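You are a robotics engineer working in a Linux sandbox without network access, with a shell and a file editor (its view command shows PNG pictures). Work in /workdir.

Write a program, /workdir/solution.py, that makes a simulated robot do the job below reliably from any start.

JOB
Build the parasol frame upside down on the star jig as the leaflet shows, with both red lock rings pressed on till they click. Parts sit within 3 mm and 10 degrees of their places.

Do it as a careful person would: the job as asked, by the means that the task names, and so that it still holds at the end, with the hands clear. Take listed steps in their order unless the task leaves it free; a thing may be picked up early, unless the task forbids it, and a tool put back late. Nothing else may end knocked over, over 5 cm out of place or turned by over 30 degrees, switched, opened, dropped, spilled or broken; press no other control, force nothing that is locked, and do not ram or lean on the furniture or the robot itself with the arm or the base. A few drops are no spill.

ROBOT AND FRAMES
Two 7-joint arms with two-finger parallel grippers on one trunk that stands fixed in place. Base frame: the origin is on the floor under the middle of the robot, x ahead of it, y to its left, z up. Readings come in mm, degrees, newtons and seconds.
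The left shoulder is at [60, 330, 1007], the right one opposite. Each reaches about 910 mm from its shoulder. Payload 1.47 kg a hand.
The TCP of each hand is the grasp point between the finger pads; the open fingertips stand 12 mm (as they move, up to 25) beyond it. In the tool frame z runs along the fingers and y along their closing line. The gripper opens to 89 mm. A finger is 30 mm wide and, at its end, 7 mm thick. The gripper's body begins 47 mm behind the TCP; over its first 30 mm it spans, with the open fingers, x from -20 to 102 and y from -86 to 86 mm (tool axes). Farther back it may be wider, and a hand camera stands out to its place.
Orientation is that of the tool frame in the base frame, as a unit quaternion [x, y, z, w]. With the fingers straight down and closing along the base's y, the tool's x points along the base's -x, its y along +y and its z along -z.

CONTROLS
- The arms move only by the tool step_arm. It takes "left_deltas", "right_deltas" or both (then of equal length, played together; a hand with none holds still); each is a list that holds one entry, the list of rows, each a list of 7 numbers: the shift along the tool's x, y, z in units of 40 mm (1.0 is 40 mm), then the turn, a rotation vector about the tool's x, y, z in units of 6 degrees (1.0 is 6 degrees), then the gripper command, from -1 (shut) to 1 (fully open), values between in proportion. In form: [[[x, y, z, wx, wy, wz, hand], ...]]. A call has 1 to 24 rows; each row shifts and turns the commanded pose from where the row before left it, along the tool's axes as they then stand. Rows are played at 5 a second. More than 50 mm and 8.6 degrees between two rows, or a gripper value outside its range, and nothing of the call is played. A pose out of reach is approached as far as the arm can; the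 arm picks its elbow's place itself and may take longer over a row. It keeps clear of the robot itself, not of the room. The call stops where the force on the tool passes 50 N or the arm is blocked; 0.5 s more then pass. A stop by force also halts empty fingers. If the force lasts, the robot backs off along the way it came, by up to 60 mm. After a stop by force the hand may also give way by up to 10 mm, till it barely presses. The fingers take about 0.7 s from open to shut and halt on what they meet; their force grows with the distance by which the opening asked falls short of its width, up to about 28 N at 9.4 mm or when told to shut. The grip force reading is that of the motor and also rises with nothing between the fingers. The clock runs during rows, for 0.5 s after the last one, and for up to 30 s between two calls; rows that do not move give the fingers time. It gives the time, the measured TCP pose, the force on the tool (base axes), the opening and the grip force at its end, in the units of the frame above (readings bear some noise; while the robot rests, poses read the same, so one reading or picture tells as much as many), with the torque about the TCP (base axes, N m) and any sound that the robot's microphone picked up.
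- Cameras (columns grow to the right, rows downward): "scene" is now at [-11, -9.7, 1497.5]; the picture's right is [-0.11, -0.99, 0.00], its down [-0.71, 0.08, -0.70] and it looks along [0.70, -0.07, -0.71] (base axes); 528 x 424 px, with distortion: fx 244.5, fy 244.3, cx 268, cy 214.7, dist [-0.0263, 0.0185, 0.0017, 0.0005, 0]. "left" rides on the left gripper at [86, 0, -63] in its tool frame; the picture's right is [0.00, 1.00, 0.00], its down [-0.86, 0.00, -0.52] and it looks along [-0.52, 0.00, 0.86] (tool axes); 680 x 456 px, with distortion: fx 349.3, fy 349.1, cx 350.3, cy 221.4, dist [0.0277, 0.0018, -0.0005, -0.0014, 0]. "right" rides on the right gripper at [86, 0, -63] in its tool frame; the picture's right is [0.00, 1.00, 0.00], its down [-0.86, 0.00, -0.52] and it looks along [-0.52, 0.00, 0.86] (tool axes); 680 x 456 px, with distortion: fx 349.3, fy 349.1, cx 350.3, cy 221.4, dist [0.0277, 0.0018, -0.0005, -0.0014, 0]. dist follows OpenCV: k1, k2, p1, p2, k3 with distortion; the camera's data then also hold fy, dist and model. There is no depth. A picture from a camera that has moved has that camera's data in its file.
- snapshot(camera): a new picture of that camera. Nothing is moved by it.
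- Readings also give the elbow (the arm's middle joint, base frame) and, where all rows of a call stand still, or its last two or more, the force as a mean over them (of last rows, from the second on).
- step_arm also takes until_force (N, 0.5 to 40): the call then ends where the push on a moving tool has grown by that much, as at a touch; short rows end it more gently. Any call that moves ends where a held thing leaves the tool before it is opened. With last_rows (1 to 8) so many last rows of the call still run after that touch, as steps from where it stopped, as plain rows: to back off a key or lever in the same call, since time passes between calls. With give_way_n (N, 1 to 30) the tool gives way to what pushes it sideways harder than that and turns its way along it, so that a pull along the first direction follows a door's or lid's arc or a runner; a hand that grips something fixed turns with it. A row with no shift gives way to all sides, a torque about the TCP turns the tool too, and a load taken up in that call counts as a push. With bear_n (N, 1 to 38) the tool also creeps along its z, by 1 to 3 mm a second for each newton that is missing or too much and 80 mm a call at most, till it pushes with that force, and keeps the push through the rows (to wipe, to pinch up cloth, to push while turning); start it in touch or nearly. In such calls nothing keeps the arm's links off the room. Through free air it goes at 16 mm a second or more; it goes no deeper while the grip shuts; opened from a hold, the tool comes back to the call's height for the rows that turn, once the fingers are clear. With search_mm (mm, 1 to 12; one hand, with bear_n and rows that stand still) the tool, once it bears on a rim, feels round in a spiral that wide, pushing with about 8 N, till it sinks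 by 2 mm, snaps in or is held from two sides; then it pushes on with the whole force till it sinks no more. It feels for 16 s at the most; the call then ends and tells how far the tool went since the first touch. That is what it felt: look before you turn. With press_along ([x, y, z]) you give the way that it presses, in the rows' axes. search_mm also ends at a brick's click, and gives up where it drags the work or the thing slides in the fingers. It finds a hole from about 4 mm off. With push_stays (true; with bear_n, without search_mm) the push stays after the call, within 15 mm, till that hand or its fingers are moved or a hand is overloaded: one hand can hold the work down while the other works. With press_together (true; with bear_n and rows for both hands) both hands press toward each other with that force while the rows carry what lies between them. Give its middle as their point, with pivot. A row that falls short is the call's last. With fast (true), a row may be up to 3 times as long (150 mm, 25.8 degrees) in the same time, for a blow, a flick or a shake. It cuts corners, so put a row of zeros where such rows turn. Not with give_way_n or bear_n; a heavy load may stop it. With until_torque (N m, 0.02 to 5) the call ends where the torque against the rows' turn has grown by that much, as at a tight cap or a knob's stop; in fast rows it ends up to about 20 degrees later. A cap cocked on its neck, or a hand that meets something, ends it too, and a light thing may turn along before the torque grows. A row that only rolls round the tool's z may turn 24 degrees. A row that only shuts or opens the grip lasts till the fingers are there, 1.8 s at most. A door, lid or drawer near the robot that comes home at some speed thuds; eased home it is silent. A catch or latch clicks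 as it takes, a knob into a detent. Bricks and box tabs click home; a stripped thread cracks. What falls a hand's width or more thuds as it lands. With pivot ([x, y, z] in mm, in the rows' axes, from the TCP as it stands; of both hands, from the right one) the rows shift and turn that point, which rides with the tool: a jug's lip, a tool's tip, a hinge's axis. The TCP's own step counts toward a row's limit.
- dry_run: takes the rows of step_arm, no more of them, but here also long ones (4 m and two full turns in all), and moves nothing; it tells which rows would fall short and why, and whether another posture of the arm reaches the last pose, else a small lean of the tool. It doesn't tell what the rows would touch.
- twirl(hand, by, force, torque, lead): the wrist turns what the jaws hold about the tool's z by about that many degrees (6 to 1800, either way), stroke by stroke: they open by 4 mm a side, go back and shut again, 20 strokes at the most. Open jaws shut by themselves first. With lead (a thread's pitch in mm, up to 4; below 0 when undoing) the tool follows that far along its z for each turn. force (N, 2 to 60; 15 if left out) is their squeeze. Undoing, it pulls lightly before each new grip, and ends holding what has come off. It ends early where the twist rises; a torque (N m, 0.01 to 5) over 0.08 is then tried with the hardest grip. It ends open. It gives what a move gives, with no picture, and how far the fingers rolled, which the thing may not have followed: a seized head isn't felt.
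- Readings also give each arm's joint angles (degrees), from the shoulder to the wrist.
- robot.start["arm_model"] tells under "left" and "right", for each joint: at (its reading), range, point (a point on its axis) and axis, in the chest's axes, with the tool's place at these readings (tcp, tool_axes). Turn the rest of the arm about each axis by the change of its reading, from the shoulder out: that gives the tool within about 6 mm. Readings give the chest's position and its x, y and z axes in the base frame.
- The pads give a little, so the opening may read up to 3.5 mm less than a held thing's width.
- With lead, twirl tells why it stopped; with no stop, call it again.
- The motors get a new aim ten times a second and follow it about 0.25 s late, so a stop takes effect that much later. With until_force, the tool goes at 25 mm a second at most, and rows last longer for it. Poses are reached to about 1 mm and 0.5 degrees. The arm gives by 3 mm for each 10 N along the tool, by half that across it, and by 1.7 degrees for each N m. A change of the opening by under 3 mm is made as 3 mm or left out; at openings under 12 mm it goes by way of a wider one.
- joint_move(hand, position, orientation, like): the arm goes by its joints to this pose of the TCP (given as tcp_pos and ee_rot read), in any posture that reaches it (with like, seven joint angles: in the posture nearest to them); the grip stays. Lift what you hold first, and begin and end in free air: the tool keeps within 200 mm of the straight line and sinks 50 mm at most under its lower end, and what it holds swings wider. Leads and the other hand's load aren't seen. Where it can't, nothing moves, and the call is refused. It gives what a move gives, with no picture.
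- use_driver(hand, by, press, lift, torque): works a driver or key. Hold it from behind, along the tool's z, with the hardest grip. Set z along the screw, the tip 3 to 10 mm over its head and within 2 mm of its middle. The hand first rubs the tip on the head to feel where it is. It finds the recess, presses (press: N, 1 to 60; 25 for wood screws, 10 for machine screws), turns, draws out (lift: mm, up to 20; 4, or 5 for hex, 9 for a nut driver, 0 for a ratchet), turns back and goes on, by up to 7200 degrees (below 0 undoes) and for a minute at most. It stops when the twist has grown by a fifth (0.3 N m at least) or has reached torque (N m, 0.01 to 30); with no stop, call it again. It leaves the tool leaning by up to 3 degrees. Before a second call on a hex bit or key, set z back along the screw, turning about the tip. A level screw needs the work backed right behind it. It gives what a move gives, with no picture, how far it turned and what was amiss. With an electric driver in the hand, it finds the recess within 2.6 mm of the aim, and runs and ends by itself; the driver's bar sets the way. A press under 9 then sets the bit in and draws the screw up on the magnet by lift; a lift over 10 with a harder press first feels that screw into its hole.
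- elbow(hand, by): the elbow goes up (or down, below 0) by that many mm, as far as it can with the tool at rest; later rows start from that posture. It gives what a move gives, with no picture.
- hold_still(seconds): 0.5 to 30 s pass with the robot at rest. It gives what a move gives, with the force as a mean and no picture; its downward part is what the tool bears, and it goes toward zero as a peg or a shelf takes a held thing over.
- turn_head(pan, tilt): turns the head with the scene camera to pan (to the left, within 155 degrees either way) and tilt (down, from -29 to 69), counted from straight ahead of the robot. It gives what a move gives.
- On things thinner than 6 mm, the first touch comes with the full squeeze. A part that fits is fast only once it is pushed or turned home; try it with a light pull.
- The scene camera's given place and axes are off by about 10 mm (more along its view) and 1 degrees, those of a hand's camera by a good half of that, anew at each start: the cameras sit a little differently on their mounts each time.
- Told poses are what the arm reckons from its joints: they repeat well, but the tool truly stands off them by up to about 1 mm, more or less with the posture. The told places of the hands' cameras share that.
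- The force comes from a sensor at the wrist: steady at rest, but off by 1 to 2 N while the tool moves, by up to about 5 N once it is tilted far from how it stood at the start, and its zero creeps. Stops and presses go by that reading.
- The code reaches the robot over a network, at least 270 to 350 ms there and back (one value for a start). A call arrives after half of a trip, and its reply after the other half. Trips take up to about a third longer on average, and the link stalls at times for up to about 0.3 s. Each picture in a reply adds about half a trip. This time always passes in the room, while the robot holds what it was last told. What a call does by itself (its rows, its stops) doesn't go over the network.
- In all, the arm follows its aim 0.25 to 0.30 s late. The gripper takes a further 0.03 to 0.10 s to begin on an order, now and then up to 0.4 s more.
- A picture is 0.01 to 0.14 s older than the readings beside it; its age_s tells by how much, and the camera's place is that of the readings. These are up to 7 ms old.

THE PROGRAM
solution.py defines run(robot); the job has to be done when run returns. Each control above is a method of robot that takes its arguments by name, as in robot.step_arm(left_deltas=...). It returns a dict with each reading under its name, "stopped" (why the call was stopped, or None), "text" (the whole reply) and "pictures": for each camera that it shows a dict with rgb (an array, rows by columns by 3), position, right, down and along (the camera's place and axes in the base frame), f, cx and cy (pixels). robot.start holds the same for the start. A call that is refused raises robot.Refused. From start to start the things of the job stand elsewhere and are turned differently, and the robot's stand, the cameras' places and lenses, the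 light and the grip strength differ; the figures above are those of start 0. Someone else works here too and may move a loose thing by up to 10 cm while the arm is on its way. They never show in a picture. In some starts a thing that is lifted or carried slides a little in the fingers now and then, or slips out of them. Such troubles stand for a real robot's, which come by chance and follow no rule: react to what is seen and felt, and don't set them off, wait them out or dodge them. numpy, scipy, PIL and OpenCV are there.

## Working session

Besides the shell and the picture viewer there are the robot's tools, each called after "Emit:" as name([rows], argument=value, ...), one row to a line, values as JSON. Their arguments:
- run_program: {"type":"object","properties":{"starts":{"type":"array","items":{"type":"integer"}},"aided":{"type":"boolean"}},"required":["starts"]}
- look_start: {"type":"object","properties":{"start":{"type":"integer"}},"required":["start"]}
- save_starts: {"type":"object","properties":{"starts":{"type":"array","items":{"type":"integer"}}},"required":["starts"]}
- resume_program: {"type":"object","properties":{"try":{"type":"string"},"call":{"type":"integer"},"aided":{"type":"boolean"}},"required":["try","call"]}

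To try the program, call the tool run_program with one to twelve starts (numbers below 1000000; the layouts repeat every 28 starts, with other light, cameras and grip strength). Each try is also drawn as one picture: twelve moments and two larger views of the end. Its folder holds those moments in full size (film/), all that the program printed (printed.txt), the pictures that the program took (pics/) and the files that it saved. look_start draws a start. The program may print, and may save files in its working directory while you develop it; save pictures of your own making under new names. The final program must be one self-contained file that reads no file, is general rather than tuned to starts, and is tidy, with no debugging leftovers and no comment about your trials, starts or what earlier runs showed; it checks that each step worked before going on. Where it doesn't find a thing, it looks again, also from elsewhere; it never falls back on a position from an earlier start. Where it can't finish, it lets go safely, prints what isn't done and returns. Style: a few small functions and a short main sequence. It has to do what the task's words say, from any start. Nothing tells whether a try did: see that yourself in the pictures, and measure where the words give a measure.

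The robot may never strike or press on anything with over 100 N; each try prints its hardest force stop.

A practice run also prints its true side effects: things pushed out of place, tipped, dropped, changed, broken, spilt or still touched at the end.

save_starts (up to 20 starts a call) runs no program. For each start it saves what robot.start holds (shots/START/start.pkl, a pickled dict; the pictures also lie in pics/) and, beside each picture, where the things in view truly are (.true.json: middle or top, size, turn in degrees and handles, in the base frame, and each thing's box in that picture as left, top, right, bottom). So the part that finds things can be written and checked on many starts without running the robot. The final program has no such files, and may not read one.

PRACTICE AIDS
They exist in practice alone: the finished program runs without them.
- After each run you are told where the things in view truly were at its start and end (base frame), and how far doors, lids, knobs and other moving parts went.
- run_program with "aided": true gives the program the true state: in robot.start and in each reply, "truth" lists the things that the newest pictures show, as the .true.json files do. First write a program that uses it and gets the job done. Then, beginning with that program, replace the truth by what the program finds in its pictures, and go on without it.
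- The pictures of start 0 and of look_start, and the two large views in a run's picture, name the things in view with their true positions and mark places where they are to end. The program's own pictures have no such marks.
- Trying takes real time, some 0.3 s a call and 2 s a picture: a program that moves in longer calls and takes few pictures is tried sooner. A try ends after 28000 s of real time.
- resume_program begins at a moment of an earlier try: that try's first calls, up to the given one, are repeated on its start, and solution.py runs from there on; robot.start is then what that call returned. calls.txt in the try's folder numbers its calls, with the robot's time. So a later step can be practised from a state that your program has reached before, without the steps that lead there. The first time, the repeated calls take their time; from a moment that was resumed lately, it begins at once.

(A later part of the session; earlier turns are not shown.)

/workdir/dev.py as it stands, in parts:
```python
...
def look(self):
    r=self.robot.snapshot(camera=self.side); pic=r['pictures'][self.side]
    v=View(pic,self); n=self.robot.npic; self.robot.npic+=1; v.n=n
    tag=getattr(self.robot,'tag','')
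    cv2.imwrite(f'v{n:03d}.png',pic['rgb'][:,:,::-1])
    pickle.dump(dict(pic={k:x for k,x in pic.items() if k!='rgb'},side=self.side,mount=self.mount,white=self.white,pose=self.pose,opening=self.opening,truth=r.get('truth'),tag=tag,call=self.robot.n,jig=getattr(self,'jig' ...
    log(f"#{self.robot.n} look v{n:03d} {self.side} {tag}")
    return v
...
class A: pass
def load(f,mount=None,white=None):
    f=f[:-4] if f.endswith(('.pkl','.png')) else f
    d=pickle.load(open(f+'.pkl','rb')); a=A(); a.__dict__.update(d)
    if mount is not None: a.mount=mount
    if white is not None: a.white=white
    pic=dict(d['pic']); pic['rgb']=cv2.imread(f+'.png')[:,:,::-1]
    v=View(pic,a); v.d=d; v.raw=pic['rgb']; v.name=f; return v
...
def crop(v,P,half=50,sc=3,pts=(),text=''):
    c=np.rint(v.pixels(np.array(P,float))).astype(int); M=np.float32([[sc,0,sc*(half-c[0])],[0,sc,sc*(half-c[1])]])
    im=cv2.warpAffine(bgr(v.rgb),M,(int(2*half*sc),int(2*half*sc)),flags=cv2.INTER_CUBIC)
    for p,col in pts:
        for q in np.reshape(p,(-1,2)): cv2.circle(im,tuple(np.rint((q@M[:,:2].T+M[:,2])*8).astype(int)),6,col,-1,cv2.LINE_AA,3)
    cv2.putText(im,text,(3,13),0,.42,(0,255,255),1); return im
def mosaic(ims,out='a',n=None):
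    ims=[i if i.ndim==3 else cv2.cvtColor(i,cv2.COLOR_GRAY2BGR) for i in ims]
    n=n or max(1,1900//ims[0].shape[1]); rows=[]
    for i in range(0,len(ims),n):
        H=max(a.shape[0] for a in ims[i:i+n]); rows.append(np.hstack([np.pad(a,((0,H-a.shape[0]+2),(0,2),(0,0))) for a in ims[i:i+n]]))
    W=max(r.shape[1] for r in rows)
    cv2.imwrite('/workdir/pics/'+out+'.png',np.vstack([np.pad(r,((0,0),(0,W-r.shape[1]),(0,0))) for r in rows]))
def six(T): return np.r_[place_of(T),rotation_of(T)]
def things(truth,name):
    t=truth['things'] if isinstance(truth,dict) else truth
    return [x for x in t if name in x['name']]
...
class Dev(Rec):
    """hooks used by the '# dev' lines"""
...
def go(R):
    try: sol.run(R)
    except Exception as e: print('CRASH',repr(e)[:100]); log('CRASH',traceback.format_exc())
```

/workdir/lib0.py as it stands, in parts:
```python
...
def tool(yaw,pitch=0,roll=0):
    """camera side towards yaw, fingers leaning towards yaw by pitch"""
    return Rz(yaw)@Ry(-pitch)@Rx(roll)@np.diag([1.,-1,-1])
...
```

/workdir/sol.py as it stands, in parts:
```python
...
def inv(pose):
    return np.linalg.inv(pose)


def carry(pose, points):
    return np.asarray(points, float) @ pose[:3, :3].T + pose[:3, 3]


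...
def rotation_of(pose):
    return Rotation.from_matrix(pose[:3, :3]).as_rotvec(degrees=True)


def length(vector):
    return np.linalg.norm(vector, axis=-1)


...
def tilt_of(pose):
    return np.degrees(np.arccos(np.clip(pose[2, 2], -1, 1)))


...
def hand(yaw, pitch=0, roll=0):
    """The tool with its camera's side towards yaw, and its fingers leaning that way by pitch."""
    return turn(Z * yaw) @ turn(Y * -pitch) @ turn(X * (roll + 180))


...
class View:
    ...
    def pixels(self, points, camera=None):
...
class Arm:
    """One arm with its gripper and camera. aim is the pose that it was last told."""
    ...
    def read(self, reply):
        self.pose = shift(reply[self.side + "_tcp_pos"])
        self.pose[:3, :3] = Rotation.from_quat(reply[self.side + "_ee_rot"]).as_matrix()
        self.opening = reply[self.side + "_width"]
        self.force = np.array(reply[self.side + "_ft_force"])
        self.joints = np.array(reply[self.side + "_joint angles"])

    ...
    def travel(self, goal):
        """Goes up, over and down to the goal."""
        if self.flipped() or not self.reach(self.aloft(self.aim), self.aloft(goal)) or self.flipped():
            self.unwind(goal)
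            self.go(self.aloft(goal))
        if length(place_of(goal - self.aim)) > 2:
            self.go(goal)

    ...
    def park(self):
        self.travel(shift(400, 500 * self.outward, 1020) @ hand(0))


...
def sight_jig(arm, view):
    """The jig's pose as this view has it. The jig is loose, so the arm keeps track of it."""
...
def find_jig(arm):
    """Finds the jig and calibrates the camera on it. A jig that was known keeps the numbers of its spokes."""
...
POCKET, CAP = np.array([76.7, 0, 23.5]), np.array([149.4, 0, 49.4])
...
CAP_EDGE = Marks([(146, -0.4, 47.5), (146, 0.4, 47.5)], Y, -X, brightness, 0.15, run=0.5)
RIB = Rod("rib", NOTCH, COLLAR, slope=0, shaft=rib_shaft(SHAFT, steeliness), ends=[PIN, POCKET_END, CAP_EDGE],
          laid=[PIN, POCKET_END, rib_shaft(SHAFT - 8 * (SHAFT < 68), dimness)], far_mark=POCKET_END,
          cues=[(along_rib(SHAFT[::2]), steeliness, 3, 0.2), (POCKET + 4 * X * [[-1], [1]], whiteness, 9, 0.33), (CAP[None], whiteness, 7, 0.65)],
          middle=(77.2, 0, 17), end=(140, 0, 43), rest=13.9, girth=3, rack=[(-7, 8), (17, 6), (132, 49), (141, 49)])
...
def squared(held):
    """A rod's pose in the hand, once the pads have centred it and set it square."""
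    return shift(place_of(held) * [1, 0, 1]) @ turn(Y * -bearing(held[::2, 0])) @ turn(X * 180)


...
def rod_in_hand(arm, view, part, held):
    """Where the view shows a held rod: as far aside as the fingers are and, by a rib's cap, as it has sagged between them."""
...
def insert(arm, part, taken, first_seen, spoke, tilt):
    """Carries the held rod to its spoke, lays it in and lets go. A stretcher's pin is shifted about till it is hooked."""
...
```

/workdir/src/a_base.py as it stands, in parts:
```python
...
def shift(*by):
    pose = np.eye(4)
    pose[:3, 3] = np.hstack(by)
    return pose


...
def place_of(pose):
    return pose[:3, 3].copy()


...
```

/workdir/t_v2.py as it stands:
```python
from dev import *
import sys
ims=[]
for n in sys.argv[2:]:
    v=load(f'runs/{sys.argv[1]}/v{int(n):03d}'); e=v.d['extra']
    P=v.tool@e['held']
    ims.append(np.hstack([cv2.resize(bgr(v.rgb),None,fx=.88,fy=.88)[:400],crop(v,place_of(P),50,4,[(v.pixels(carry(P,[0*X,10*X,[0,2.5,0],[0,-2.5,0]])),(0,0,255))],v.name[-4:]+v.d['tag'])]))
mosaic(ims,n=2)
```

Emit:
run_program(starts=[3,12,4,9], aided=true)

```text
start 3: the program ran to its end; ended at 1155 s after 550 calls; force stops 0; side effects: none; picture: runs/031_start3/film.png
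truly, at the start (base frame, mm): star jig middle [565.0, -115.0, 797.0], turned -90.0 degrees; wide notch middle [449.0, 206.0, 759.0], turned -90.0 degrees; wide runner middle [438.0, -409.0, 767.0], turned -128.0 degrees; curved rib middle [574.0, 232.0, 785.0], turned 0.0 degrees; silver stretcher middle [567.0, -365.0, 761.0], turned -19.0 degrees; curved rib middle [574.0, 206.0, 785.0], turned 0.0 degrees; silver stretcher middle [559.0, -389.0, 761.0], turned -19.0 degrees; curved rib middle [575.0, 180.0, 785.0], turned 0.0 degrees; silver stretcher middle [550.0, -414.0, 761.0], turned -19.0 degrees; curved rib middle [575.0, 154.0, 785.0], turned 0.0 degrees; silver stretcher middle [542.0, -439.0, 761.0], turned -19.0 degrees; curved rib middle [575.0, 128.0, 785.0], turned 0.0 degrees; silver stretcher middle [534.0, -463.0, 761.0], turned -19.0 degrees; curved rib middle [575.0, 102.0, 785.0], turned 0.0 degrees; silver stretcher middle [525.0, -488.0, 761.0], turned -19.0 degrees; red lock ring middle [565.0, 210.0, 753.0], turned -113.0 degrees
truly, at the end (base frame, mm): star jig middle [565.0, -115.0, 797.0], turned -90.0 degrees; wide notch middle [565.0, -114.0, 770.0], turned -29.0 degrees; wide runner middle [565.0, -115.0, 826.0], turned -145.0 degrees; curved rib middle [640.0, -157.0, 793.0], turned -30.0 degrees; silver stretcher middle [607.0, -90.0, 800.0], turned 29.0 degrees; curved rib middle [565.0, -200.0, 792.0], turned -90.0 degrees; silver stretcher middle [564.0, -66.0, 800.0], turned 89.0 degrees; curved rib middle [492.0, -157.0, 792.0], turned -150.0 degrees; silver stretcher middle [523.0, -91.0, 800.0], turned 150.0 degrees; curved rib middle [491.0, -73.0, 792.0], turned 150.0 degrees; silver stretcher middle [523.0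, -140.0, 800.0], turned -150.0 degrees; curved rib middle [565.0, -29.0, 792.0], turned 90.0 degrees; silver stretcher middle [565.0, -164.0, 800.0], turned -91.0 degrees; curved rib middle [639.0, -72.0, 793.0], turned 30.0 degrees; red lock ring middle [565.0, -114.0, 775.0], turned -97.0 degrees; red lock ring middle [565.0, -115.0, 823.0], turned 38.0 degrees
ring: the fingers are empty

start 12: the program ran to its end; ended at 1079 s after 512 calls; force stops 0; side effects: none; picture: runs/031_start12/film.png
truly, at the start (base frame, mm): star jig middle [565.0, 35.0, 797.0], turned -90.0 degrees; wide notch middle [402.0, 360.0, 750.0], turned -37.0 degrees; wide runner middle [407.0, -345.0, 762.0], turned -113.0 degrees; curved rib middle [575.0, 390.0, 785.0], turned 0.0 degrees; silver stretcher middle [584.0, -225.0, 761.0], turned -13.0 degrees; curved rib middle [575.0, 364.0, 785.0], turned 0.0 degrees; silver stretcher middle [579.0, -250.0, 761.0], turned -13.0 degrees; curved rib middle [575.0, 338.0, 785.0], turned 0.0 degrees; silver stretcher middle [573.0, -275.0, 761.0], turned -13.0 degrees; curved rib middle [575.0, 312.0, 785.0], turned 0.0 degrees; silver stretcher middle [567.0, -301.0, 761.0], turned -13.0 degrees; curved rib middle [575.0, 286.0, 785.0], turned 0.0 degrees; silver stretcher middle [561.0, -326.0, 761.0], turned -13.0 degrees; curved rib middle [575.0, 260.0, 785.0], turned 0.0 degrees; silver stretcher middle [556.0, -351.0, 761.0], turned -13.0 degrees; red lock ring middle [450.0, 285.0, 753.0], turned -90.0 degrees
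truly, at the end (base frame, mm): star jig middle [565.0, 35.0, 797.0], turned -90.0 degrees; wide notch middle [565.0, 35.0, 770.0], turned -149.0 degrees; wide runner middle [565.0, 35.0, 826.0], turned 32.0 degrees; curved rib middle [639.0, -8.0, 793.0], turned -30.0 degrees; silver stretcher middle [607.0, 59.0, 800.0], turned 30.0 degrees; curved rib middle [565.0, -51.0, 793.0], turned -90.0 degrees; silver stretcher middle [564.0, 83.0, 800.0], turned 90.0 degrees; curved rib middle [491.0, -8.0, 792.0], turned -150.0 degrees; silver stretcher middle [523.0, 59.0, 800.0], turned 150.0 degrees; curved rib middle [491.0, 77.0, 792.0], turned 150.0 degrees; curved rib middle [565.0, 120.0, 792.0], turned 90.0 degrees; curved rib middle [639.0, 78.0, 792.0], turned 30.0 degrees; red lock ring middle [565.0, 35.0, 775.0], turned -161.0 degrees; red lock ring middle [565.0, 35.0, 823.0], turned -121.0 degrees; curved rib holder middle [544.0, 325.0, 775.0], turned -90.0 degrees; stretcher holder middle [552.0, -284.0, 752.0], turned -103.0 degrees

start 4: the program ran to its end; ended at 1037 s after 507 calls; force stops 0; side effects: none; picture: runs/031_start4/film.png
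truly, at the start (base frame, mm): star jig middle [515.0, -65.0, 797.0], turned -90.0 degrees; wide notch middle [351.0, 175.0, 750.0], turned -161.0 degrees; wide runner middle [339.0, -421.0, 758.0], turned -64.0 degrees; curved rib middle [525.0, 290.0, 785.0], turned 0.0 degrees; silver stretcher middle [571.0, -322.0, 761.0], turned -16.0 degrees; curved rib middle [525.0, 264.0, 785.0], turned 0.0 degrees; silver stretcher middle [564.0, -347.0, 761.0], turned -16.0 degrees; curved rib middle [525.0, 238.0, 785.0], turned 0.0 degrees; silver stretcher middle [557.0, -372.0, 761.0], turned -16.0 degrees; curved rib middle [525.0, 212.0, 785.0], turned 0.0 degrees; silver stretcher middle [551.0, -397.0, 761.0], turned -16.0 degrees; curved rib middle [525.0, 186.0, 785.0], turned 0.0 degrees; silver stretcher middle [544.0, -422.0, 761.0], turned -16.0 degrees; curved rib middle [525.0, 160.0, 785.0], turned 0.0 degrees; silver stretcher middle [537.0, -447.0, 761.0], turned -16.0 degrees; red lock ring middle [524.0, 174.0, 753.0], turned 110.0 degrees
truly, at the end (base frame, mm): star jig middle [515.0, -65.0, 797.0], turned -90.0 degrees; wide notch middle [515.0, -65.0, 770.0], turned -89.0 degrees; wide runner middle [515.0, -65.0, 826.0], turned 90.0 degrees; curved rib middle [590.0, -107.0, 793.0], turned -30.0 degrees; silver stretcher middle [557.0, -41.0, 800.0], turned 30.0 degrees; curved rib middle [515.0, -151.0, 793.0], turned -90.0 degrees; silver stretcher middle [515.0, -16.0, 800.0], turned 90.0 degrees; curved rib middle [441.0, -108.0, 792.0], turned -150.0 degrees; silver stretcher middle [473.0, -41.0, 800.0], turned 150.0 degrees; curved rib middle [441.0, -23.0, 792.0], turned 150.0 degrees; silver stretcher middle [473.0, -89.0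, 800.0], turned -150.0 degrees; curved rib middle [515.0, 20.0, 792.0], turned 90.0 degrees; silver stretcher middle [515.0, -114.0, 800.0], turned -90.0 degrees; curved rib middle [589.0, -22.0, 792.0], turned 30.0 degrees; silver stretcher middle [558.0, -89.0, 800.0], turned -30.0 degrees; red lock ring middle [515.0, -65.0, 775.0], turned 131.0 degrees

start 9: the program ran to its end; ended at 509 s after 268 calls; force stops 0; side effects: none; picture: runs/031_start9/film.png
truly, at the start (base frame, mm): star jig middle [665.0, -65.0, 797.0], turned -90.0 degrees; wide notch middle [550.0, 265.0, 759.0], turned -90.0 degrees; wide runner middle [514.0, -334.0, 758.0], turned -171.0 degrees; curved rib middle [675.0, 290.0, 785.0], turned 0.0 degrees; silver stretcher middle [718.0, -305.0, 761.0], turned -10.0 degrees; curved rib middle [675.0, 264.0, 785.0], turned 0.0 degrees; curved rib middle [675.0, 238.0, 785.0], turned 0.0 degrees; curved rib middle [675.0, 212.0, 785.0], turned 0.0 degrees; silver stretcher middle [705.0, -382.0, 761.0], turned -10.0 degrees; curved rib middle [675.0, 186.0, 785.0], turned 0.0 degrees; silver stretcher middle [701.0, -408.0, 761.0], turned -10.0 degrees; curved rib middle [675.0, 160.0, 785.0], turned 0.0 degrees; silver stretcher middle [696.0, -434.0, 761.0], turned -10.0 degrees; red lock ring middle [501.0, 163.0, 744.0], turned 12.0 degrees; red lock ring middle [602.0, -311.0, 753.0], turned -100.0 degrees
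truly, at the end (base frame, mm): star jig middle [665.0, -65.0, 797.0], turned -90.0 degrees; wide notch middle [665.0, -65.0, 770.0], turned -152.0 degrees; wide runner middle [514.0, -334.0, 758.0], turned -171.0 degrees; curved rib middle [674.0, 291.0, 785.0], turned 0.0 degrees; silver stretcher middle [718.0, -305.0, 761.0], turned -10.0 degrees; curved rib middle [664.0, -150.0, 799.0], turned -90.0 degrees; silver stretcher middle [714.0, -331.0, 761.0], turned -10.0 degrees; curved rib middle [591.0, -108.0, 792.0], turned -150.0 degrees; silver stretcher middle [709.0, -357.0, 761.0], turned -10.0 degrees; curved rib middle [591.0, -22.0, 792.0], turned 150.0 degrees; silver stretcher middle [705.0, -382.0, 761.0], turned -10.0 degrees; curved rib middle [665.0, 21.0, 793.0], turned 90.0 degrees; silver stretcher middle [701.0, -408.0, 761.0], turned -10.0 degrees; curved rib middle [739.0, -22.0, 792.0], turned 30.0 degrees; red lock ring middle [501.0, 163.0, 744.0], turned 12.0 degrees; red lock ring middle [602.0, -311.0, 753.0], turned -100.0 degrees
rib: its place is out of reach
rib: its place is out of reach
rib: its place is out of reach
rib: its place is out of reach
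rib: its place is out of reach
rib: its place is out of reach
rib: its place is out of reach
Stopped at rib: no attempt worked. Not done: rib 5, rib 6, ring on the notch, locking the notch, finding the jig with the right arm, runner, stretcher 1, stretcher 2, stretcher 3, stretcher 4, stretcher 5, stretcher 6, ring on the runner, locking the runner
```

```bash
cd /workdir; cat > rep.py <<'P'
import sys,glob,re
for run in sorted(glob.glob('runs/'+sys.argv[1]+'*'),key=lambda r:int(r.split('start')[1])):
    L=open(run+'/log.txt').read().split('\n'); out=[]; tries=0
    for l in L:
        if l.startswith(('in hand','thread')): tries+=1
        if l.startswith('RES'):
            m=re.search(r'hubs (.*)',l); name=l[4:].split('[')[0].strip().replace('stretcher ','s').replace('rib ','r').replace('ring on the ','R')
            out.append(name+('' if tries==1 else f'x{tries}')); tries=0; hubs=m.group(1)
        if l.startswith(('TROUBLE','CRASH','REFUSED')): out.append('<'+l[:70]+'>')
        if l.startswith('snap'): out.append('snap '+l.split()[1]+' '+l.split()[-1])
        if 'thud' in l: out.append('THUD')
    pulls=[float(l.split()[1]) for l in L if l.startswith('  pull')]
    sag=[round(float(re.findall(r'\[([^\]]*)\]',l)[1].split()[4])) for l in L if l.startswith('in hand')]
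    print(run[5:],' '.join(out),'hubs',hubs,'pull',[round(p,1) for p in pulls],'sag',[s for s in sag if s],'jm',sum('joint_move' in l for l in L))
P
python3 rep.py 031
```

```text
031_start3 <REFUSED unwind> notch r1 r2 r3 r4 r5 r6 <REFUSED unwind> <REFUSED unwind> Rnotch snap True 17.6] runner s1 s2 s3 s4 s5 s6 THUD <TROUBLE ring the fingers are empty> Rrunner snap True 20.9] hubs [1, 5] pull [7.4, 4.5, 5.2, 6.1, 4.6, 6.0] sag [-1, 1, -1, 2] jm 13
031_start4 notchx3 r1 r2 r3 r4 r5 r6 Rnotch snap True 18.7] runner s1 s2 s3 s4 <REFUSED unwind> s5 s6 Rrunner snap True 18.2] hubs [1, 1] pull [7.7, 5.2, 3.7, 7.1, 5.0, 5.6] sag [-1, -1, 1, 1] jm 8
031_start9 notch r1 r2 r3 r4 <TROUBLE rib its place is out of reach> <TROUBLE rib its place is out of reach> <TROUBLE rib its place is out of reach> <TROUBLE rib its place is out of reach> <TROUBLE rib its place is out of reach> <TROUBLE rib its place is out of reach> <TROUBLE rib its place is out of reach> hubs [-2] pull [] sag [-3] jm 1
031_start12 notch r1 r2 r3 r4 r5 r6 <REFUSED unwind> <REFUSED unwind> Rnotch snap True 15.6] runner s1 s2 s3 s4 s5 s6 <REFUSED unwind> <REFUSED unwind> Rrunner snap True ] hubs [1, 4] pull [8.9, 4.9, 4.4, 7.5, 4.9, 4.8] sag [-1, 1, 2, 1, -1] jm 7
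```

```bash
cd /workdir && sed -n '/RES rib 4/,/TROUBLE/p' runs/031_start9/log.txt | cut -c1-235 ; python3 t_v2.py 031_start9 $(grep -E "look.*(shut|inhand) rib 4" runs/031_start9/log.txt | sed 's/.* v0*\([0-9]*\) .*/\1/')
```

```text
RES rib 4 [86.7  0.6 46.8] [765.0, 820.0] 0 0 hubs [-2]
#157 step_arm left n=12  t=325.2 [594.9, 261.5, 978.6] F [-0.4, 0.6, -0.6] w 88.9 gf 0.0 j [-2, -4, 9, 133, 2, 20, -1]  
#158 look v041 left find rib
plan [-103.23    0.    -13.79 -173.87    0.    -46.59] [ 0.  0.  0.  0. -2.  0.]
#159 step_arm left n=7  t=329.2 [695.2, 266.1, 925.1] F [-0.8, 0.8, -0.5] w 31.6 gf 0.0 j [-2, 18, 8, 113, -16, 20, 18]  
#160 step_arm left n=5  t=331.1 [695.2, 266.5, 845.3] F [-0.8, 0.6, -0.7] w 31.6 gf 0.0 j [2, 27, 3, 115, -21, 9, 24]  
#161 look v042 left pre rib
pre [-0.68 -1.09  0.    0.    0.    0.13] (1.0, 0.6)
#162 step_arm left n=4  t=333.4 [695.1, 265.4, 819.8] F [-0.6, 0.9, -0.4] w 14.8 gf 0.1 j [4, 30, 0, 115, -22, 6, 25]  
#163 step_arm left n=7 {'until_force': 3} t=335.6 [694.9, 265.5, 800.4] F [-0.8, 0.5, -0.5] w 14.8 gf 0.1 j [5, 33, -2, 114, -23, 3, 26]  
#164 step_arm left n=2  t=337.1 [694.8, 265.6, 800.2] F [-0.7, 0.8, -0.1] w 2.3 gf 24.9 j [5, 33, -2, 114, -23, 3, 26]  
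#165 look v043 left shut rib 4
#166 step_arm left n=7  t=339.9 [695.6, 265.6, 859.7] F [-0.7, 0.6, -0.8] w 2.3 gf 24.6 j [1, 25, 4, 115, -20, 11, 22]  
#167 step_arm left n=22  t=345.1 [661.8, -165.9, 923.9] F [-0.4, 0.7, -0.6] w 2.3 gf 24.1 j [18, 65, 41, 43, -12, 61, -54]  
#168 look v044 left high rib 4
#169 step_arm left n=6  t=347.7 [665.8, -170.6, 840.2] F [-0.3, 0.7, -0.7] w 2.3 gf 24.3 j [18, 71, 40, 45, -12, 53, -56]  
#170 look v045 left inhand rib 4
in hand [-0.2   0.32  0.88  0.    0.48 -0.  ] [ 1.27 -0.15 -4.97 -0.   -2.73  0.  ] [0. 0.]
#171 step_arm left n=5  t=350.2 [665.4, -170.7, 822.9] F [-0.2, 0.5, -0.4] w 2.3 gf 24.8 j [20, 73, 38, 42, -13, 54, -56]  
#172 step_arm left n=4  t=351.9 [665.4, -169.6, 820.0] F [0.0, -0.1, 0.5] w 2.3 gf 24.0 j [20, 73, 38, 42, -13, 54, -56]  
  pin  [ 0.27 -0.12  7.58] [ 0.  -0.1  0.5] 0
#173 step_arm left n=11 {'until_force': 4} t=354.6 [664.5, -170.1, 813.2] F [0.5, -1.4, 0.2] w 2.3 gf 24.7 j [19, 73, 38, 43, -13, 53, -56] stopped in row 9 (left hand): the force on the tool changed  
  down [ 0.75 -1.02  0.78] [ 0.5 -1.4  0.2]
#174 step_arm left n=2  t=356.1 [665.6, -169.1, 813.2] F [-0.3, 0.5, -0.1] w 12.9 gf 0.1 j [19, 73, 38, 43, -13, 53, -56]  
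#175 step_arm left n=6  t=358.2 [665.8, -168.9, 853.6] F [-0.3, 0.9, -0.8] w 12.9 gf 0.0 j [20, 70, 38, 42, -12, 57, -55]  
#176 step_arm left n=16  t=362.2 [633.5, -84.6, 925.1] F [-0.8, 0.6, -0.2] w 88.9 gf 0.0 j [22, 31, 16, 95, -16, 24, 10]  
#177 step_arm left n=4  t=363.9 [633.5, -85.8, 894.6] F [-0.3, 0.5, -0.8] w 88.9 gf 0.0 j [23, 34, 14, 96, -18, 21, 11]  
#178 look v046 left after rib 4
on_spoke [-3.09 -0.59 12.63] [0.96] [1]
#179 step_arm left n=9  t=367.2 [533.2, -67.3, 924.9] F [-0.3, 0.8, -0.6] w 88.9 gf 0.2 j [20, 16, 20, 119, -14, 16, 10]  
#180 step_arm left n=4  t=368.9 [533.4, -68.2, 894.6] F [-0.3, 0.6, -0.3] w 88.9 gf 0.2 j [22, 19, 17, 120, -17, 12, 13]  
#181 look v047 left after rib 4
on_spoke [-3.   -0.56 13.25] [0.96 0.46] [1, 0]
#182 step_arm left n=10  t=372.3 [690.4, -71.7, 924.9] F [-0.7, 0.6, -0.5] w 88.9 gf 0.2 j [22, 39, 14, 82, -15, 30, 9]  
#183 step_arm left n=4  t=373.9 [689.8, -72.6, 894.0] F [-0.8, 0.6, -0.6] w 88.9 gf 0.1 j [23, 41, 13, 84, -16, 26, 10]  
#184 look v048 left after rib 4
on_spoke [-2.99 -0.76 13.79] [0.96 0.46 0.89] [1, 0, 1]
hub_yaw -1.8689027159593685
TROUBLE rib its place is out of reach
```

View /workdir/pics/a.png

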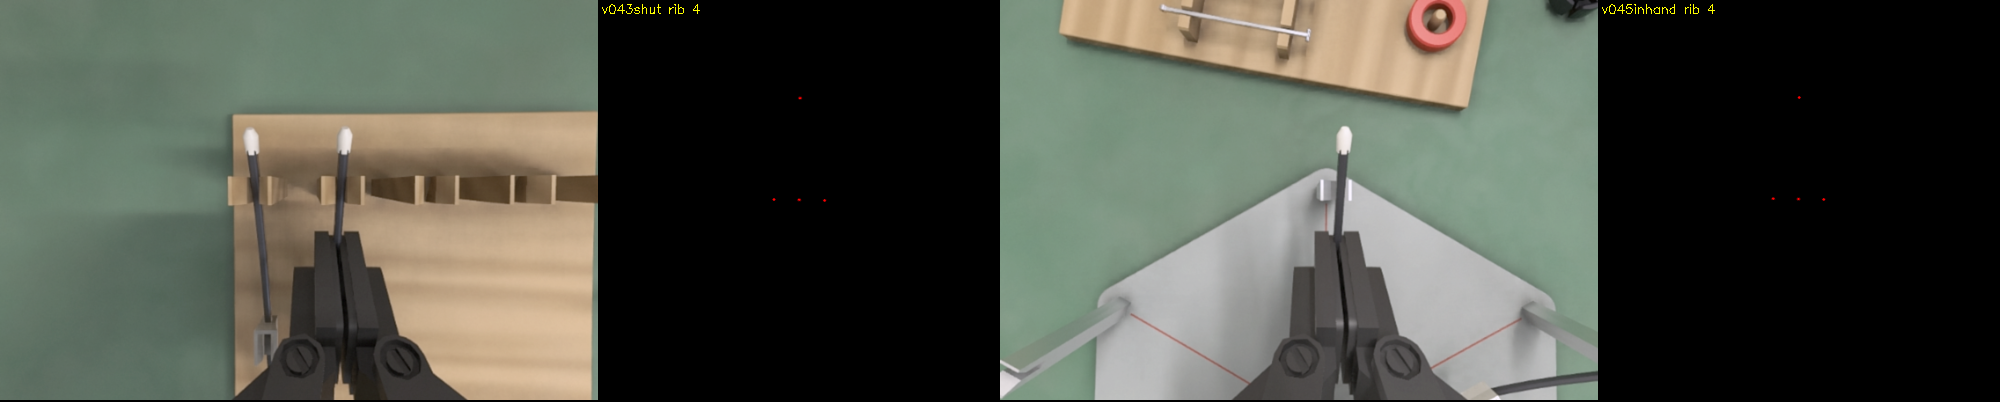

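```bash
cd /workdir && cat > t_inh.py <<'P'
from dev import *
ims=[]
for run in sorted(glob.glob('runs/031*')):
    out=[]
    for f in sorted(glob.glob(run+'/v[0-9]*.pkl')):
        d=pickle.load(open(f,'rb')); w=d['tag'].split()
        if w and w[0] in('inhand','shut') and w[1] in('rib',):
            v=load(f); a=A(); a.opening=d['opening']; h=squared(d['extra']['held'])
            s=rod_in_hand(a,v,RIB,h); e=six(inv(h)@s)
            if w[0]=='shut': e0=e; v0=v; s0=s; continue
            ts=[t for t in things(d['truth'],w[1]) if 'holder' not in t['name']]; P=v.tool@h
            t=min(ts,key=lambda t:length(np.array(t['centre'])-carry(P,RIB.middle)))
            out.append(f"{e0[4]:.1f}>{e[4]-e0[4]:.1f}/{t['tilt']-tilt_of(P):.0f}")
            if abs(e[4]-e0[4])>1.1:
                for u,q in((v0,s0),(v,s)): ims.append(crop(u,carry(u.tool@h,CAP),40,3,[(u.pixels(carry(u.tool@q,CAP_EDGE.points)),(0,0,255))],run[9:]+u.name[-4:]))
    print(run,out)
mosaic(ims,n=8)
P
python3 t_inh.py
```

```text
runs/031_start12 ['0.8>-1.0/-0', '-0.2>1.2/0', '-0.8>1.9/0', '-0.9>1.4/0', '1.4>-0.7/-0', '-0.4>0.0/-0']
runs/031_start3 ['-2.3>-0.1/1', '1.0>-0.6/0', '-0.1>0.5/-0', '-0.1>-1.1/2', '0.2>1.5/0', '1.1>0.3/0']
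runs/031_start4 ['0.6>-1.2/-0', '0.3>-0.8/0', '-0.3>1.2/0', '-0.6>1.3/-0', '-0.4>0.3/0', '-0.6>0.1/-0']
runs/031_start9 ['2.1>-0.4/-0', '-0.9>0.1/0', '-0.5>-0.3/0', '-1.3>-0.4/0', '0.5>-2.7/-0']
```

View /workdir/pics/a.png

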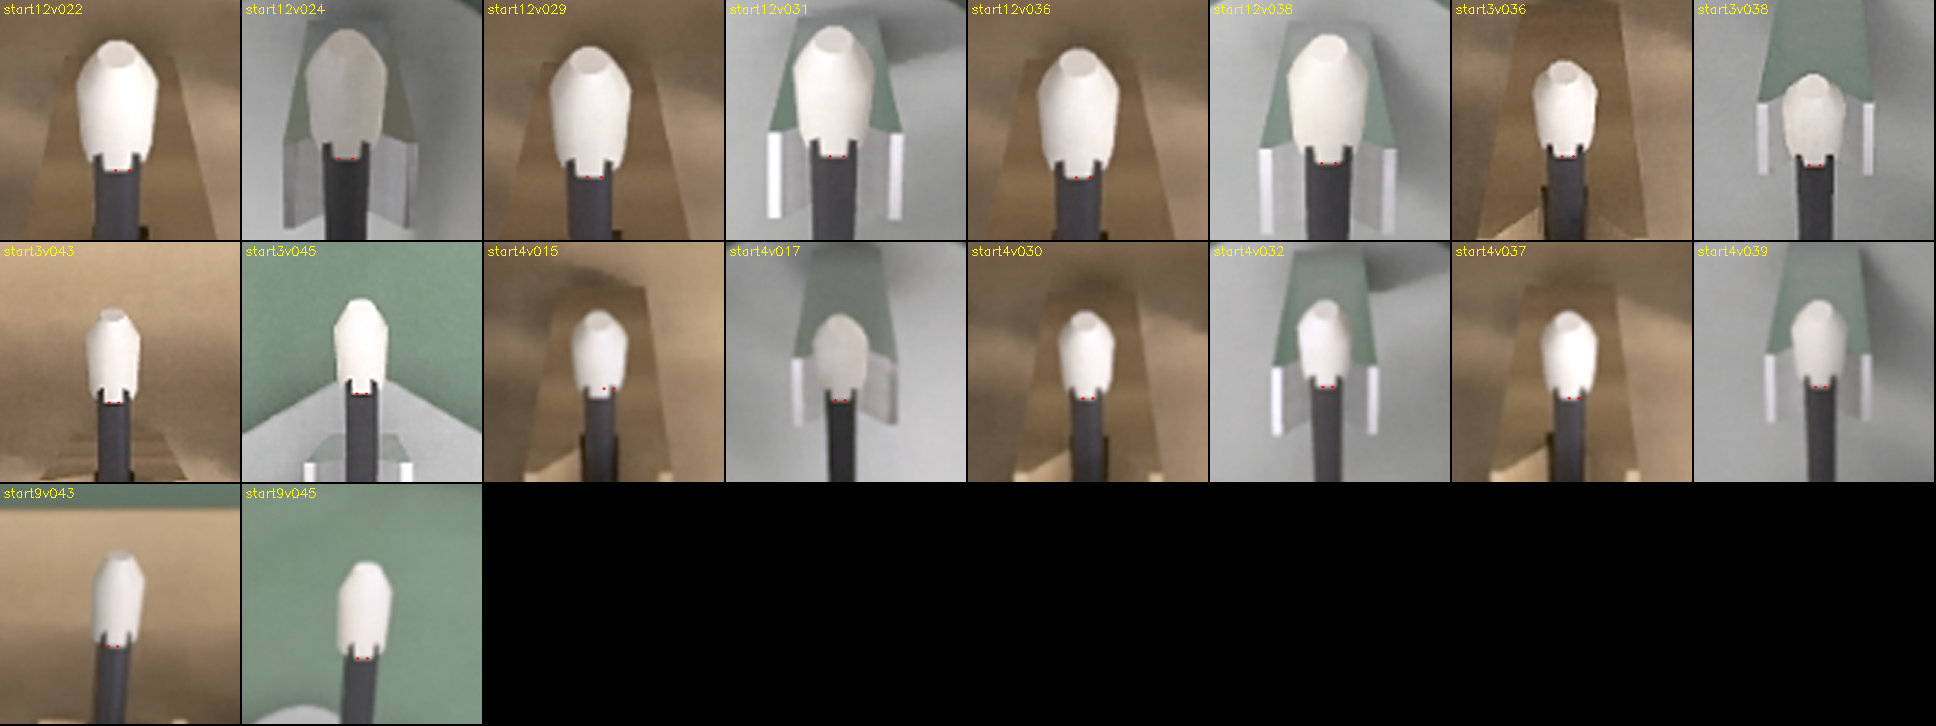

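```bash
cd /workdir && cat > t_stale.py <<'P'
from dev import *
for run in sorted(glob.glob('runs/031*')):
  for side in ('left','right'):
    E=[]
    for f in sorted(glob.glob(run+'/v[0-9]*.pkl')):
        d=pickle.load(open(f,'rb')); p=d['pic']
        if d['side']!=side: continue
        T=shift(p['position']); T[:3,:3]=Rotation.from_matrix(np.column_stack([p['right'],p['down'],p['along']])).as_matrix()
        M=inv(d['pose'])@T
        E.append(np.r_[place_of(M),np.degrees(Rotation.from_matrix(M[:3,:3]).as_euler('xyz'))])
    if E: E=np.array(E); print(run,side,np.median(E,0),E.std(0),abs(E-np.median(E,0)).max(0))
print(p)
P
python3 t_stale.py; grep -n "snapshot" -r old/*/a_base.py lib0.py | head -5
```

```text
runs/031_start12 left [ 85.8    0.04 -63.34 -31.15   0.01  90.  ] [0.33 0.34 0.25 0.05 0.03 0.05] [1.   0.93 0.54 0.12 0.08 0.1 ]
runs/031_start12 right [ 86.16   0.05 -63.52 -31.17   0.    90.  ] [0.23 0.28 0.22 0.05 0.05 0.05] [0.51 0.71 0.53 0.11 0.13 0.12]
runs/031_start3 left [ 85.86   0.15 -63.36 -31.13   0.04  90.02] [0.31 0.28 0.25 0.05 0.05 0.04] [1.03 0.66 0.61 0.15 0.15 0.13]
runs/031_start3 right [ 86.21   0.18 -63.42 -31.14   0.03  90.02] [0.25 0.26 0.18 0.05 0.05 0.05] [0.62 0.7  0.52 0.13 0.14 0.12]
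runs/031_start4 left [ 85.85   0.18 -63.33 -31.11  -0.    90.04] [0.27 0.32 0.21 0.05 0.05 0.03] [0.75 0.98 0.53 0.12 0.13 0.09]
runs/031_start4 right [ 86.17   0.07 -63.46 -31.1    0.01  90.02] [0.22 0.2  0.24 0.05 0.06 0.05] [0.54 0.65 0.62 0.12 0.17 0.12]
runs/031_start9 left [ 86.32  -0.26 -63.23 -31.17  -0.12  90.01] [0.25 0.22 0.27 0.08 0.08 0.06] [0.8  0.55 0.72 0.24 0.26 0.15]
{'position': array([ 666.5,  -64.3, 1077.3]), 'right': array([-0.54, -0.84, -0.  ]), 'down': array([-0.84,  0.54,  0.  ]), 'along': array([-0.,  0., -1.]), 'f': 349.3, 'cx': 350.3, 'cy': 221.4, 'fy': 349.1, 'dist': array([ 0.03,  0.  , -0.  , -0.  ,  0.  ]), 'model': 'radial', 'age_s': 0.031}
old/src_024/a_base.py:303:        return View(self.robot.snapshot(camera=self.side)["pictures"][self.side], self)
old/src_026/a_base.py:308:        return View(self.robot.snapshot(camera=self.side)["pictures"][self.side], self)
old/src_028/a_base.py:324:        return View(self.robot.snapshot(camera=self.side)["pictures"][self.side], self)
lib0.py:36:        r=s.robot.snapshot(camera=cam)
lib0.py:52:    r=b.robot.snapshot(camera=cam); pic=r['pictures'][cam]
```

```bash
cd /workdir && cat > t_stale2.py <<'P'
from dev import *
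for s in (0,1,3,4,9,12):
    d=pickle.load(open(f'shots/{s}/start.pkl','rb'))
    for side in ('left','right'):
        r=A(); r.start=d; a=Arm(r,side); p=d['pictures'][side]
        T=shift(p['position']); T[:3,:3]=Rotation.from_matrix(np.column_stack([p['right'],p['down'],p['along']])).as_matrix()
        M=inv(a.pose)@T
        print(s,side,np.r_[place_of(M),np.degrees(Rotation.from_matrix(M[:3,:3]).as_euler('xyz'))])
P
python3 t_stale2.py
cat > solution.py <<'P'
import sys; sys.path.insert(0,'/workdir')
from dev import *
def M(a,p):
    T=shift(p['position']); T[:3,:3]=Rotation.from_matrix(np.column_stack([p['right'],p['down'],p['along']])).as_matrix()
    M=inv(a.pose)@T
    return np.r_[place_of(M),np.degrees(Rotation.from_matrix(M[:3,:3]).as_euler('xyz'))]
def run(robot):
    a=Arm(robot,'left')
    for k,(p,y,pi) in enumerate([((500,300,950),20,10),((550,100,930),-40,30),((600,200,900),60,20),((600,200,890),60,20),((600,202,890),60,20)]):
        a.go(shift(p)@hand(y,pi)); P=a.pose
        for i in range(3):
            r=robot.snapshot(camera='left'); pic=r['pictures']['left']
            if k==i==0: print(list(r))
            m0=M(a,pic)
            if 'left_tcp_pos' in r: a.read(r)
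            print(k,i,r.get('clock'),place_of(a.pose),m0[:3],M(a,pic),pic['age_s'])
P
```

```text
0 left [ 86.6    0.2  -63.2  -31.24  -0.    89.96]
0 right [ 86.37  -0.2  -63.37 -31.21   0.03  89.93]
1 left [ 85.73   0.25 -63.03 -31.33   0.02  89.94]
1 right [ 86.     0.27 -63.3  -31.29   0.08  90.  ]
3 left [ 86.6    0.1  -63.   -31.12  -0.    89.98]
3 right [ 86.47  -0.43 -63.27 -31.09  -0.01  90.04]
4 left [ 86.7   -0.03 -63.   -31.2    0.05  90.06]
4 right [ 86.38  -0.25 -63.17 -31.16  -0.04  90.07]
9 left [ 85.9    0.2  -62.8  -31.2    0.14  89.9 ]
9 right [ 86.1    0.6  -63.1  -31.12   0.15  89.96]
12 left [ 86.8    0.13 -63.   -31.16   0.01  89.94]
12 right [ 86.2    0.   -63.4  -31.12  -0.03  89.98]
```

Emit:
run_program(starts=[9], aided=true)

```text
start 9: the program ran to its end; ended at 26 s after 21 calls; force stops 0; side effects: none; picture: runs/032_start9/film.png
truly, at the start (base frame, mm): star jig middle [665.0, -65.0, 797.0], turned -90.0 degrees; wide notch middle [550.0, 265.0, 759.0], turned -90.0 degrees; wide runner middle [514.0, -334.0, 758.0], turned -171.0 degrees; curved rib middle [675.0, 290.0, 785.0], turned 0.0 degrees; silver stretcher middle [718.0, -305.0, 761.0], turned -10.0 degrees; curved rib middle [675.0, 264.0, 785.0], turned 0.0 degrees; curved rib middle [675.0, 238.0, 785.0], turned 0.0 degrees; curved rib middle [675.0, 212.0, 785.0], turned 0.0 degrees; silver stretcher middle [705.0, -382.0, 761.0], turned -10.0 degrees; curved rib middle [675.0, 186.0, 785.0], turned 0.0 degrees; silver stretcher middle [701.0, -408.0, 761.0], turned -10.0 degrees; curved rib middle [675.0, 160.0, 785.0], turned 0.0 degrees; silver stretcher middle [696.0, -434.0, 761.0], turned -10.0 degrees; red lock ring middle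 [501.0, 163.0, 744.0], turned 12.0 degrees; red lock ring middle [602.0, -311.0, 753.0], turned -100.0 degrees
truly, at the end (base frame, mm): star jig middle [665.0, -65.0, 797.0], turned -90.0 degrees; wide notch middle [550.0, 265.0, 759.0], turned -90.0 degrees; wide runner middle [514.0, -334.0, 758.0], turned -171.0 degrees; curved rib middle [675.0, 290.0, 785.0], turned 0.0 degrees; silver stretcher middle [718.0, -305.0, 761.0], turned -10.0 degrees; curved rib middle [675.0, 264.0, 785.0], turned 0.0 degrees; curved rib middle [675.0, 238.0, 785.0], turned 0.0 degrees; curved rib middle [675.0, 212.0, 785.0], turned 0.0 degrees; silver stretcher middle [705.0, -382.0, 761.0], turned -10.0 degrees; curved rib middle [675.0, 186.0, 785.0], turned 0.0 degrees; silver stretcher middle [701.0, -408.0, 761.0], turned -10.0 degrees; curved rib middle [675.0, 160.0, 785.0], turned 0.0 degrees; silver stretcher middle [696.0, -434.0, 761.0], turned -10.0 degrees; red lock ring middle [501.0, 163.0, 744.0], turned 12.0 degrees; red lock ring middle [602.0, -311.0, 753.0], turned -100.0 degrees; curved rib holder middle [645.0, 225.0, 775.0], turned -90.0 degrees
['stopped', 'text', 'taken', 'truth', 'pictures']
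0 0 None [499.3 299.7 949.8] [ 87.12  -0.37 -62.86] [ 87.12  -0.37 -62.86 -31.11  -0.04  89.98] 0.032
0 1 None [499.3 299.7 949.8] [ 87.12  -0.37 -62.86] [ 87.12  -0.37 -62.86 -31.11  -0.04  89.97] 0.04
0 2 None [499.3 299.7 949.8] [ 87.02  -0.41 -62.88] [ 87.02  -0.41 -62.88 -31.11  -0.04  89.97] 0.02
1 0 None [550.4 100.  929.3] [ 85.76  -0.68 -63.52] [ 85.76  -0.68 -63.52 -31.14  -0.1   89.91] 0.049
1 1 None [550.4 100.  929.3] [ 85.8   -0.76 -63.73] [ 85.8   -0.76 -63.73 -31.13  -0.1   89.9 ] 0.027
1 2 None [550.4 100.  929.3] [ 85.8   -0.76 -63.73] [ 85.8   -0.76 -63.73 -31.13  -0.1   89.9 ] 0.027
2 0 None [600.5 200.3 899.7] [ 86.48  -0.13 -62.69] [ 86.48  -0.13 -62.69 -31.06  -0.06  90.03] 0.041
2 1 None [600.5 200.3 899.7] [ 86.51  -0.13 -62.78] [ 86.51  -0.13 -62.78 -31.06  -0.05  90.04] 0.028
2 2 None [600.5 200.3 899.7] [ 86.43  -0.08 -62.81] [ 86.43  -0.08 -62.81 -31.06  -0.05  90.04] 0.049
3 0 None [600.2 200.1 889.6] [ 86.56   0.36 -63.08] [ 86.56   0.36 -63.08 -31.07  -0.06  90.05] 0.022
3 1 None [600.2 200.1 889.6] [ 86.59   0.36 -63.18] [ 86.59   0.36 -63.18 -31.07  -0.06  90.05] 0.026
3 2 None [600.2 200.1 889.6] [ 86.59   0.36 -63.18] [ 86.59   0.36 -63.18 -31.07  -0.06  90.05] 0.024
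4 0 None [599.4 202.1 889.5] [ 86.85   0.44 -63.08] [ 86.85   0.44 -63.08 -31.06  -0.06  90.04] 0.03
4 1 None [599.4 202.1 889.5] [ 86.81   0.44 -62.99] [ 86.81   0.44 -62.99 -31.06  -0.06  90.04] 0.031
4 2 None [599.4 202.1 889.5] [ 86.81   0.44 -62.99] [ 86.81   0.44 -62.99 -31.06  -0.06  90.04] 0.034
```

```bash
cd /workdir && cat > solution.py <<'P'
import sys; sys.path.insert(0,'/workdir')
from dev import *
C=shift(86.1,0,-63.3); C[:3,:3]=Rotation.from_euler('xyz',[-31.15,0,90],degrees=True).as_matrix()
def run(robot):
    R=Dev(robot); a=Arm(R,'left'); b=Arm(R,'right'); b.park(); find_jig(a)
    P=shift(place_of(a.jig)+[-60,40,130])@hand(-30,10); a.travel(P)
    for k in range(12):
        G=shift(0.5*k*X)@P
        a.go(G); v=a.look(); j=sight_jig(a,v); T=v.told@inv(C)
        print(k,'read-cmd',place_of(a.pose-G),'cam-cmd',place_of(T-G),'jig',place_of(j),'rot',rotation_of(inv(G)@a.pose),rotation_of(inv(G)@T))
P
```

```text
(no output)
```

Emit:
run_program(starts=[9], aided=true)

```text
start 9: the program ran to its end; ended at 65 s after 40 calls; force stops 0; side effects: none; picture: runs/033_start9/film.png
truly, at the start (base frame, mm): star jig middle [665.0, -65.0, 797.0], turned -90.0 degrees; wide notch middle [550.0, 265.0, 759.0], turned -90.0 degrees; wide runner middle [514.0, -334.0, 758.0], turned -171.0 degrees; curved rib middle [675.0, 290.0, 785.0], turned 0.0 degrees; silver stretcher middle [718.0, -305.0, 761.0], turned -10.0 degrees; curved rib middle [675.0, 264.0, 785.0], turned 0.0 degrees; curved rib middle [675.0, 238.0, 785.0], turned 0.0 degrees; curved rib middle [675.0, 212.0, 785.0], turned 0.0 degrees; silver stretcher middle [705.0, -382.0, 761.0], turned -10.0 degrees; curved rib middle [675.0, 186.0, 785.0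], turned 0.0 degrees; silver stretcher middle [701.0, -408.0, 761.0], turned -10.0 degrees; curved rib middle [675.0, 160.0, 785.0], turned 0.0 degrees; silver stretcher middle [696.0, -434.0, 761.0], turned -10.0 degrees; red lock ring middle [501.0, 163.0, 744.0], turned 12.0 degrees; red lock ring middle [602.0, -311.0, 753.0], turned -100.0 degrees
truly, at the end (base frame, mm): star jig middle [665.0, -65.0, 797.0], turned -90.0 degrees; wide notch middle [550.0, 265.0, 759.0], turned -90.0 degrees; wide runner middle [514.0, -334.0, 758.0], turned -171.0 degrees; curved rib middle [675.0, 290.0, 785.0], turned 0.0 degrees; curved rib middle [675.0, 264.0, 785.0], turned 0.0 degrees; curved rib middle [675.0, 238.0, 785.0], turned 0.0 degrees; curved rib middle [675.0, 212.0, 785.0], turned 0.0 degrees; curved rib middle [675.0, 186.0, 785.0], turned 0.0 degrees; curved rib middle [675.0, 160.0, 785.0], turned 0.0 degrees; red lock ring middle [501.0, 163.0, 744.0], turned 12.0 degrees; red lock ring middle [602.0, -311.0, 753.0], turned -100.0 degrees; curved rib holder middle [645.0, 225.0, 775.0], turned -90.0 degrees; stretcher holder middle [689.0, -366.0, 752.0], turned -100.0 degrees; parasol leaflet middle [1015.0, -125.0, 873.0], turned -87.0 degrees
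0 read-cmd [-0.06  0.2   0.07] cam-cmd [ 0.01  0.36 -0.42] jig [665.35 -64.29 745.65] rot [ 0.07 -0.04 -0.11] [ 0.17 -0.   -0.15]
1 read-cmd [ 0.34 -0.2  -0.03] cam-cmd [ 0.72  0.18 -0.12] jig [665.6  -64.25 745.99] rot [ 0.07 -0.04 -0.11] [ 0.17 -0.   -0.14]
2 read-cmd [-0.26 -0.2  -0.03] cam-cmd [ 0.22  0.18 -0.12] jig [665.59 -64.28 745.96] rot [ 0.07 -0.04 -0.11] [ 0.17  0.   -0.14]
3 read-cmd [ 0.34 -0.5  -0.13] cam-cmd [ 0.54  0.16 -0.1 ] jig [665.36 -64.21 746.02] rot [-0.09 -0.    0.38] [ 0.06 -0.01  0.38]
4 read-cmd [-0.26 -0.5  -0.13] cam-cmd [ 0.04  0.15 -0.11] jig [665.36 -64.2  745.98] rot [-0.09 -0.    0.38] [ 0.06 -0.01  0.38]
5 read-cmd [ 0.44  0.4  -0.03] cam-cmd [ 0.79  0.78 -0.09] jig [665.45 -64.31 746.03] rot [-0.05 -0.   -0.09] [ 0.16 -0.02 -0.13]
6 read-cmd [-0.06  0.4  -0.03] cam-cmd [0.3  0.78 0.  ] jig [665.45 -64.3  746.07] rot [-0.05 -0.   -0.09] [ 0.16 -0.02 -0.13]
7 read-cmd [0.34 0.2  0.07] cam-cmd [ 0.6   0.37 -0.  ] jig [665.28 -64.53 746.12] rot [-0.05 -0.   -0.09] [ 0.15 -0.01 -0.13]
8 read-cmd [-0.26  0.2  -0.03] cam-cmd [ 0.11  0.38 -0.01] jig [665.28 -64.52 746.06] rot [-0.05 -0.   -0.09] [ 0.15 -0.01 -0.13]
9 read-cmd [ 0.34 -0.   -0.23] cam-cmd [ 0.6   0.27 -0.3 ] jig [665.28 -64.4  745.79] rot [-0.05 -0.   -0.09] [ 0.15 -0.01 -0.13]
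10 read-cmd [-0.16 -0.   -0.23] cam-cmd [ 0.1   0.27 -0.31] jig [665.29 -64.42 745.73] rot [-0.05 -0.   -0.09] [ 0.15 -0.01 -0.13]
11 read-cmd [ 0.54 -0.3  -0.03] cam-cmd [ 0.7   0.06 -0.01] jig [665.38 -64.46 746.05] rot [-0.05 -0.   -0.09] [ 0.14 -0.   -0.13]
```

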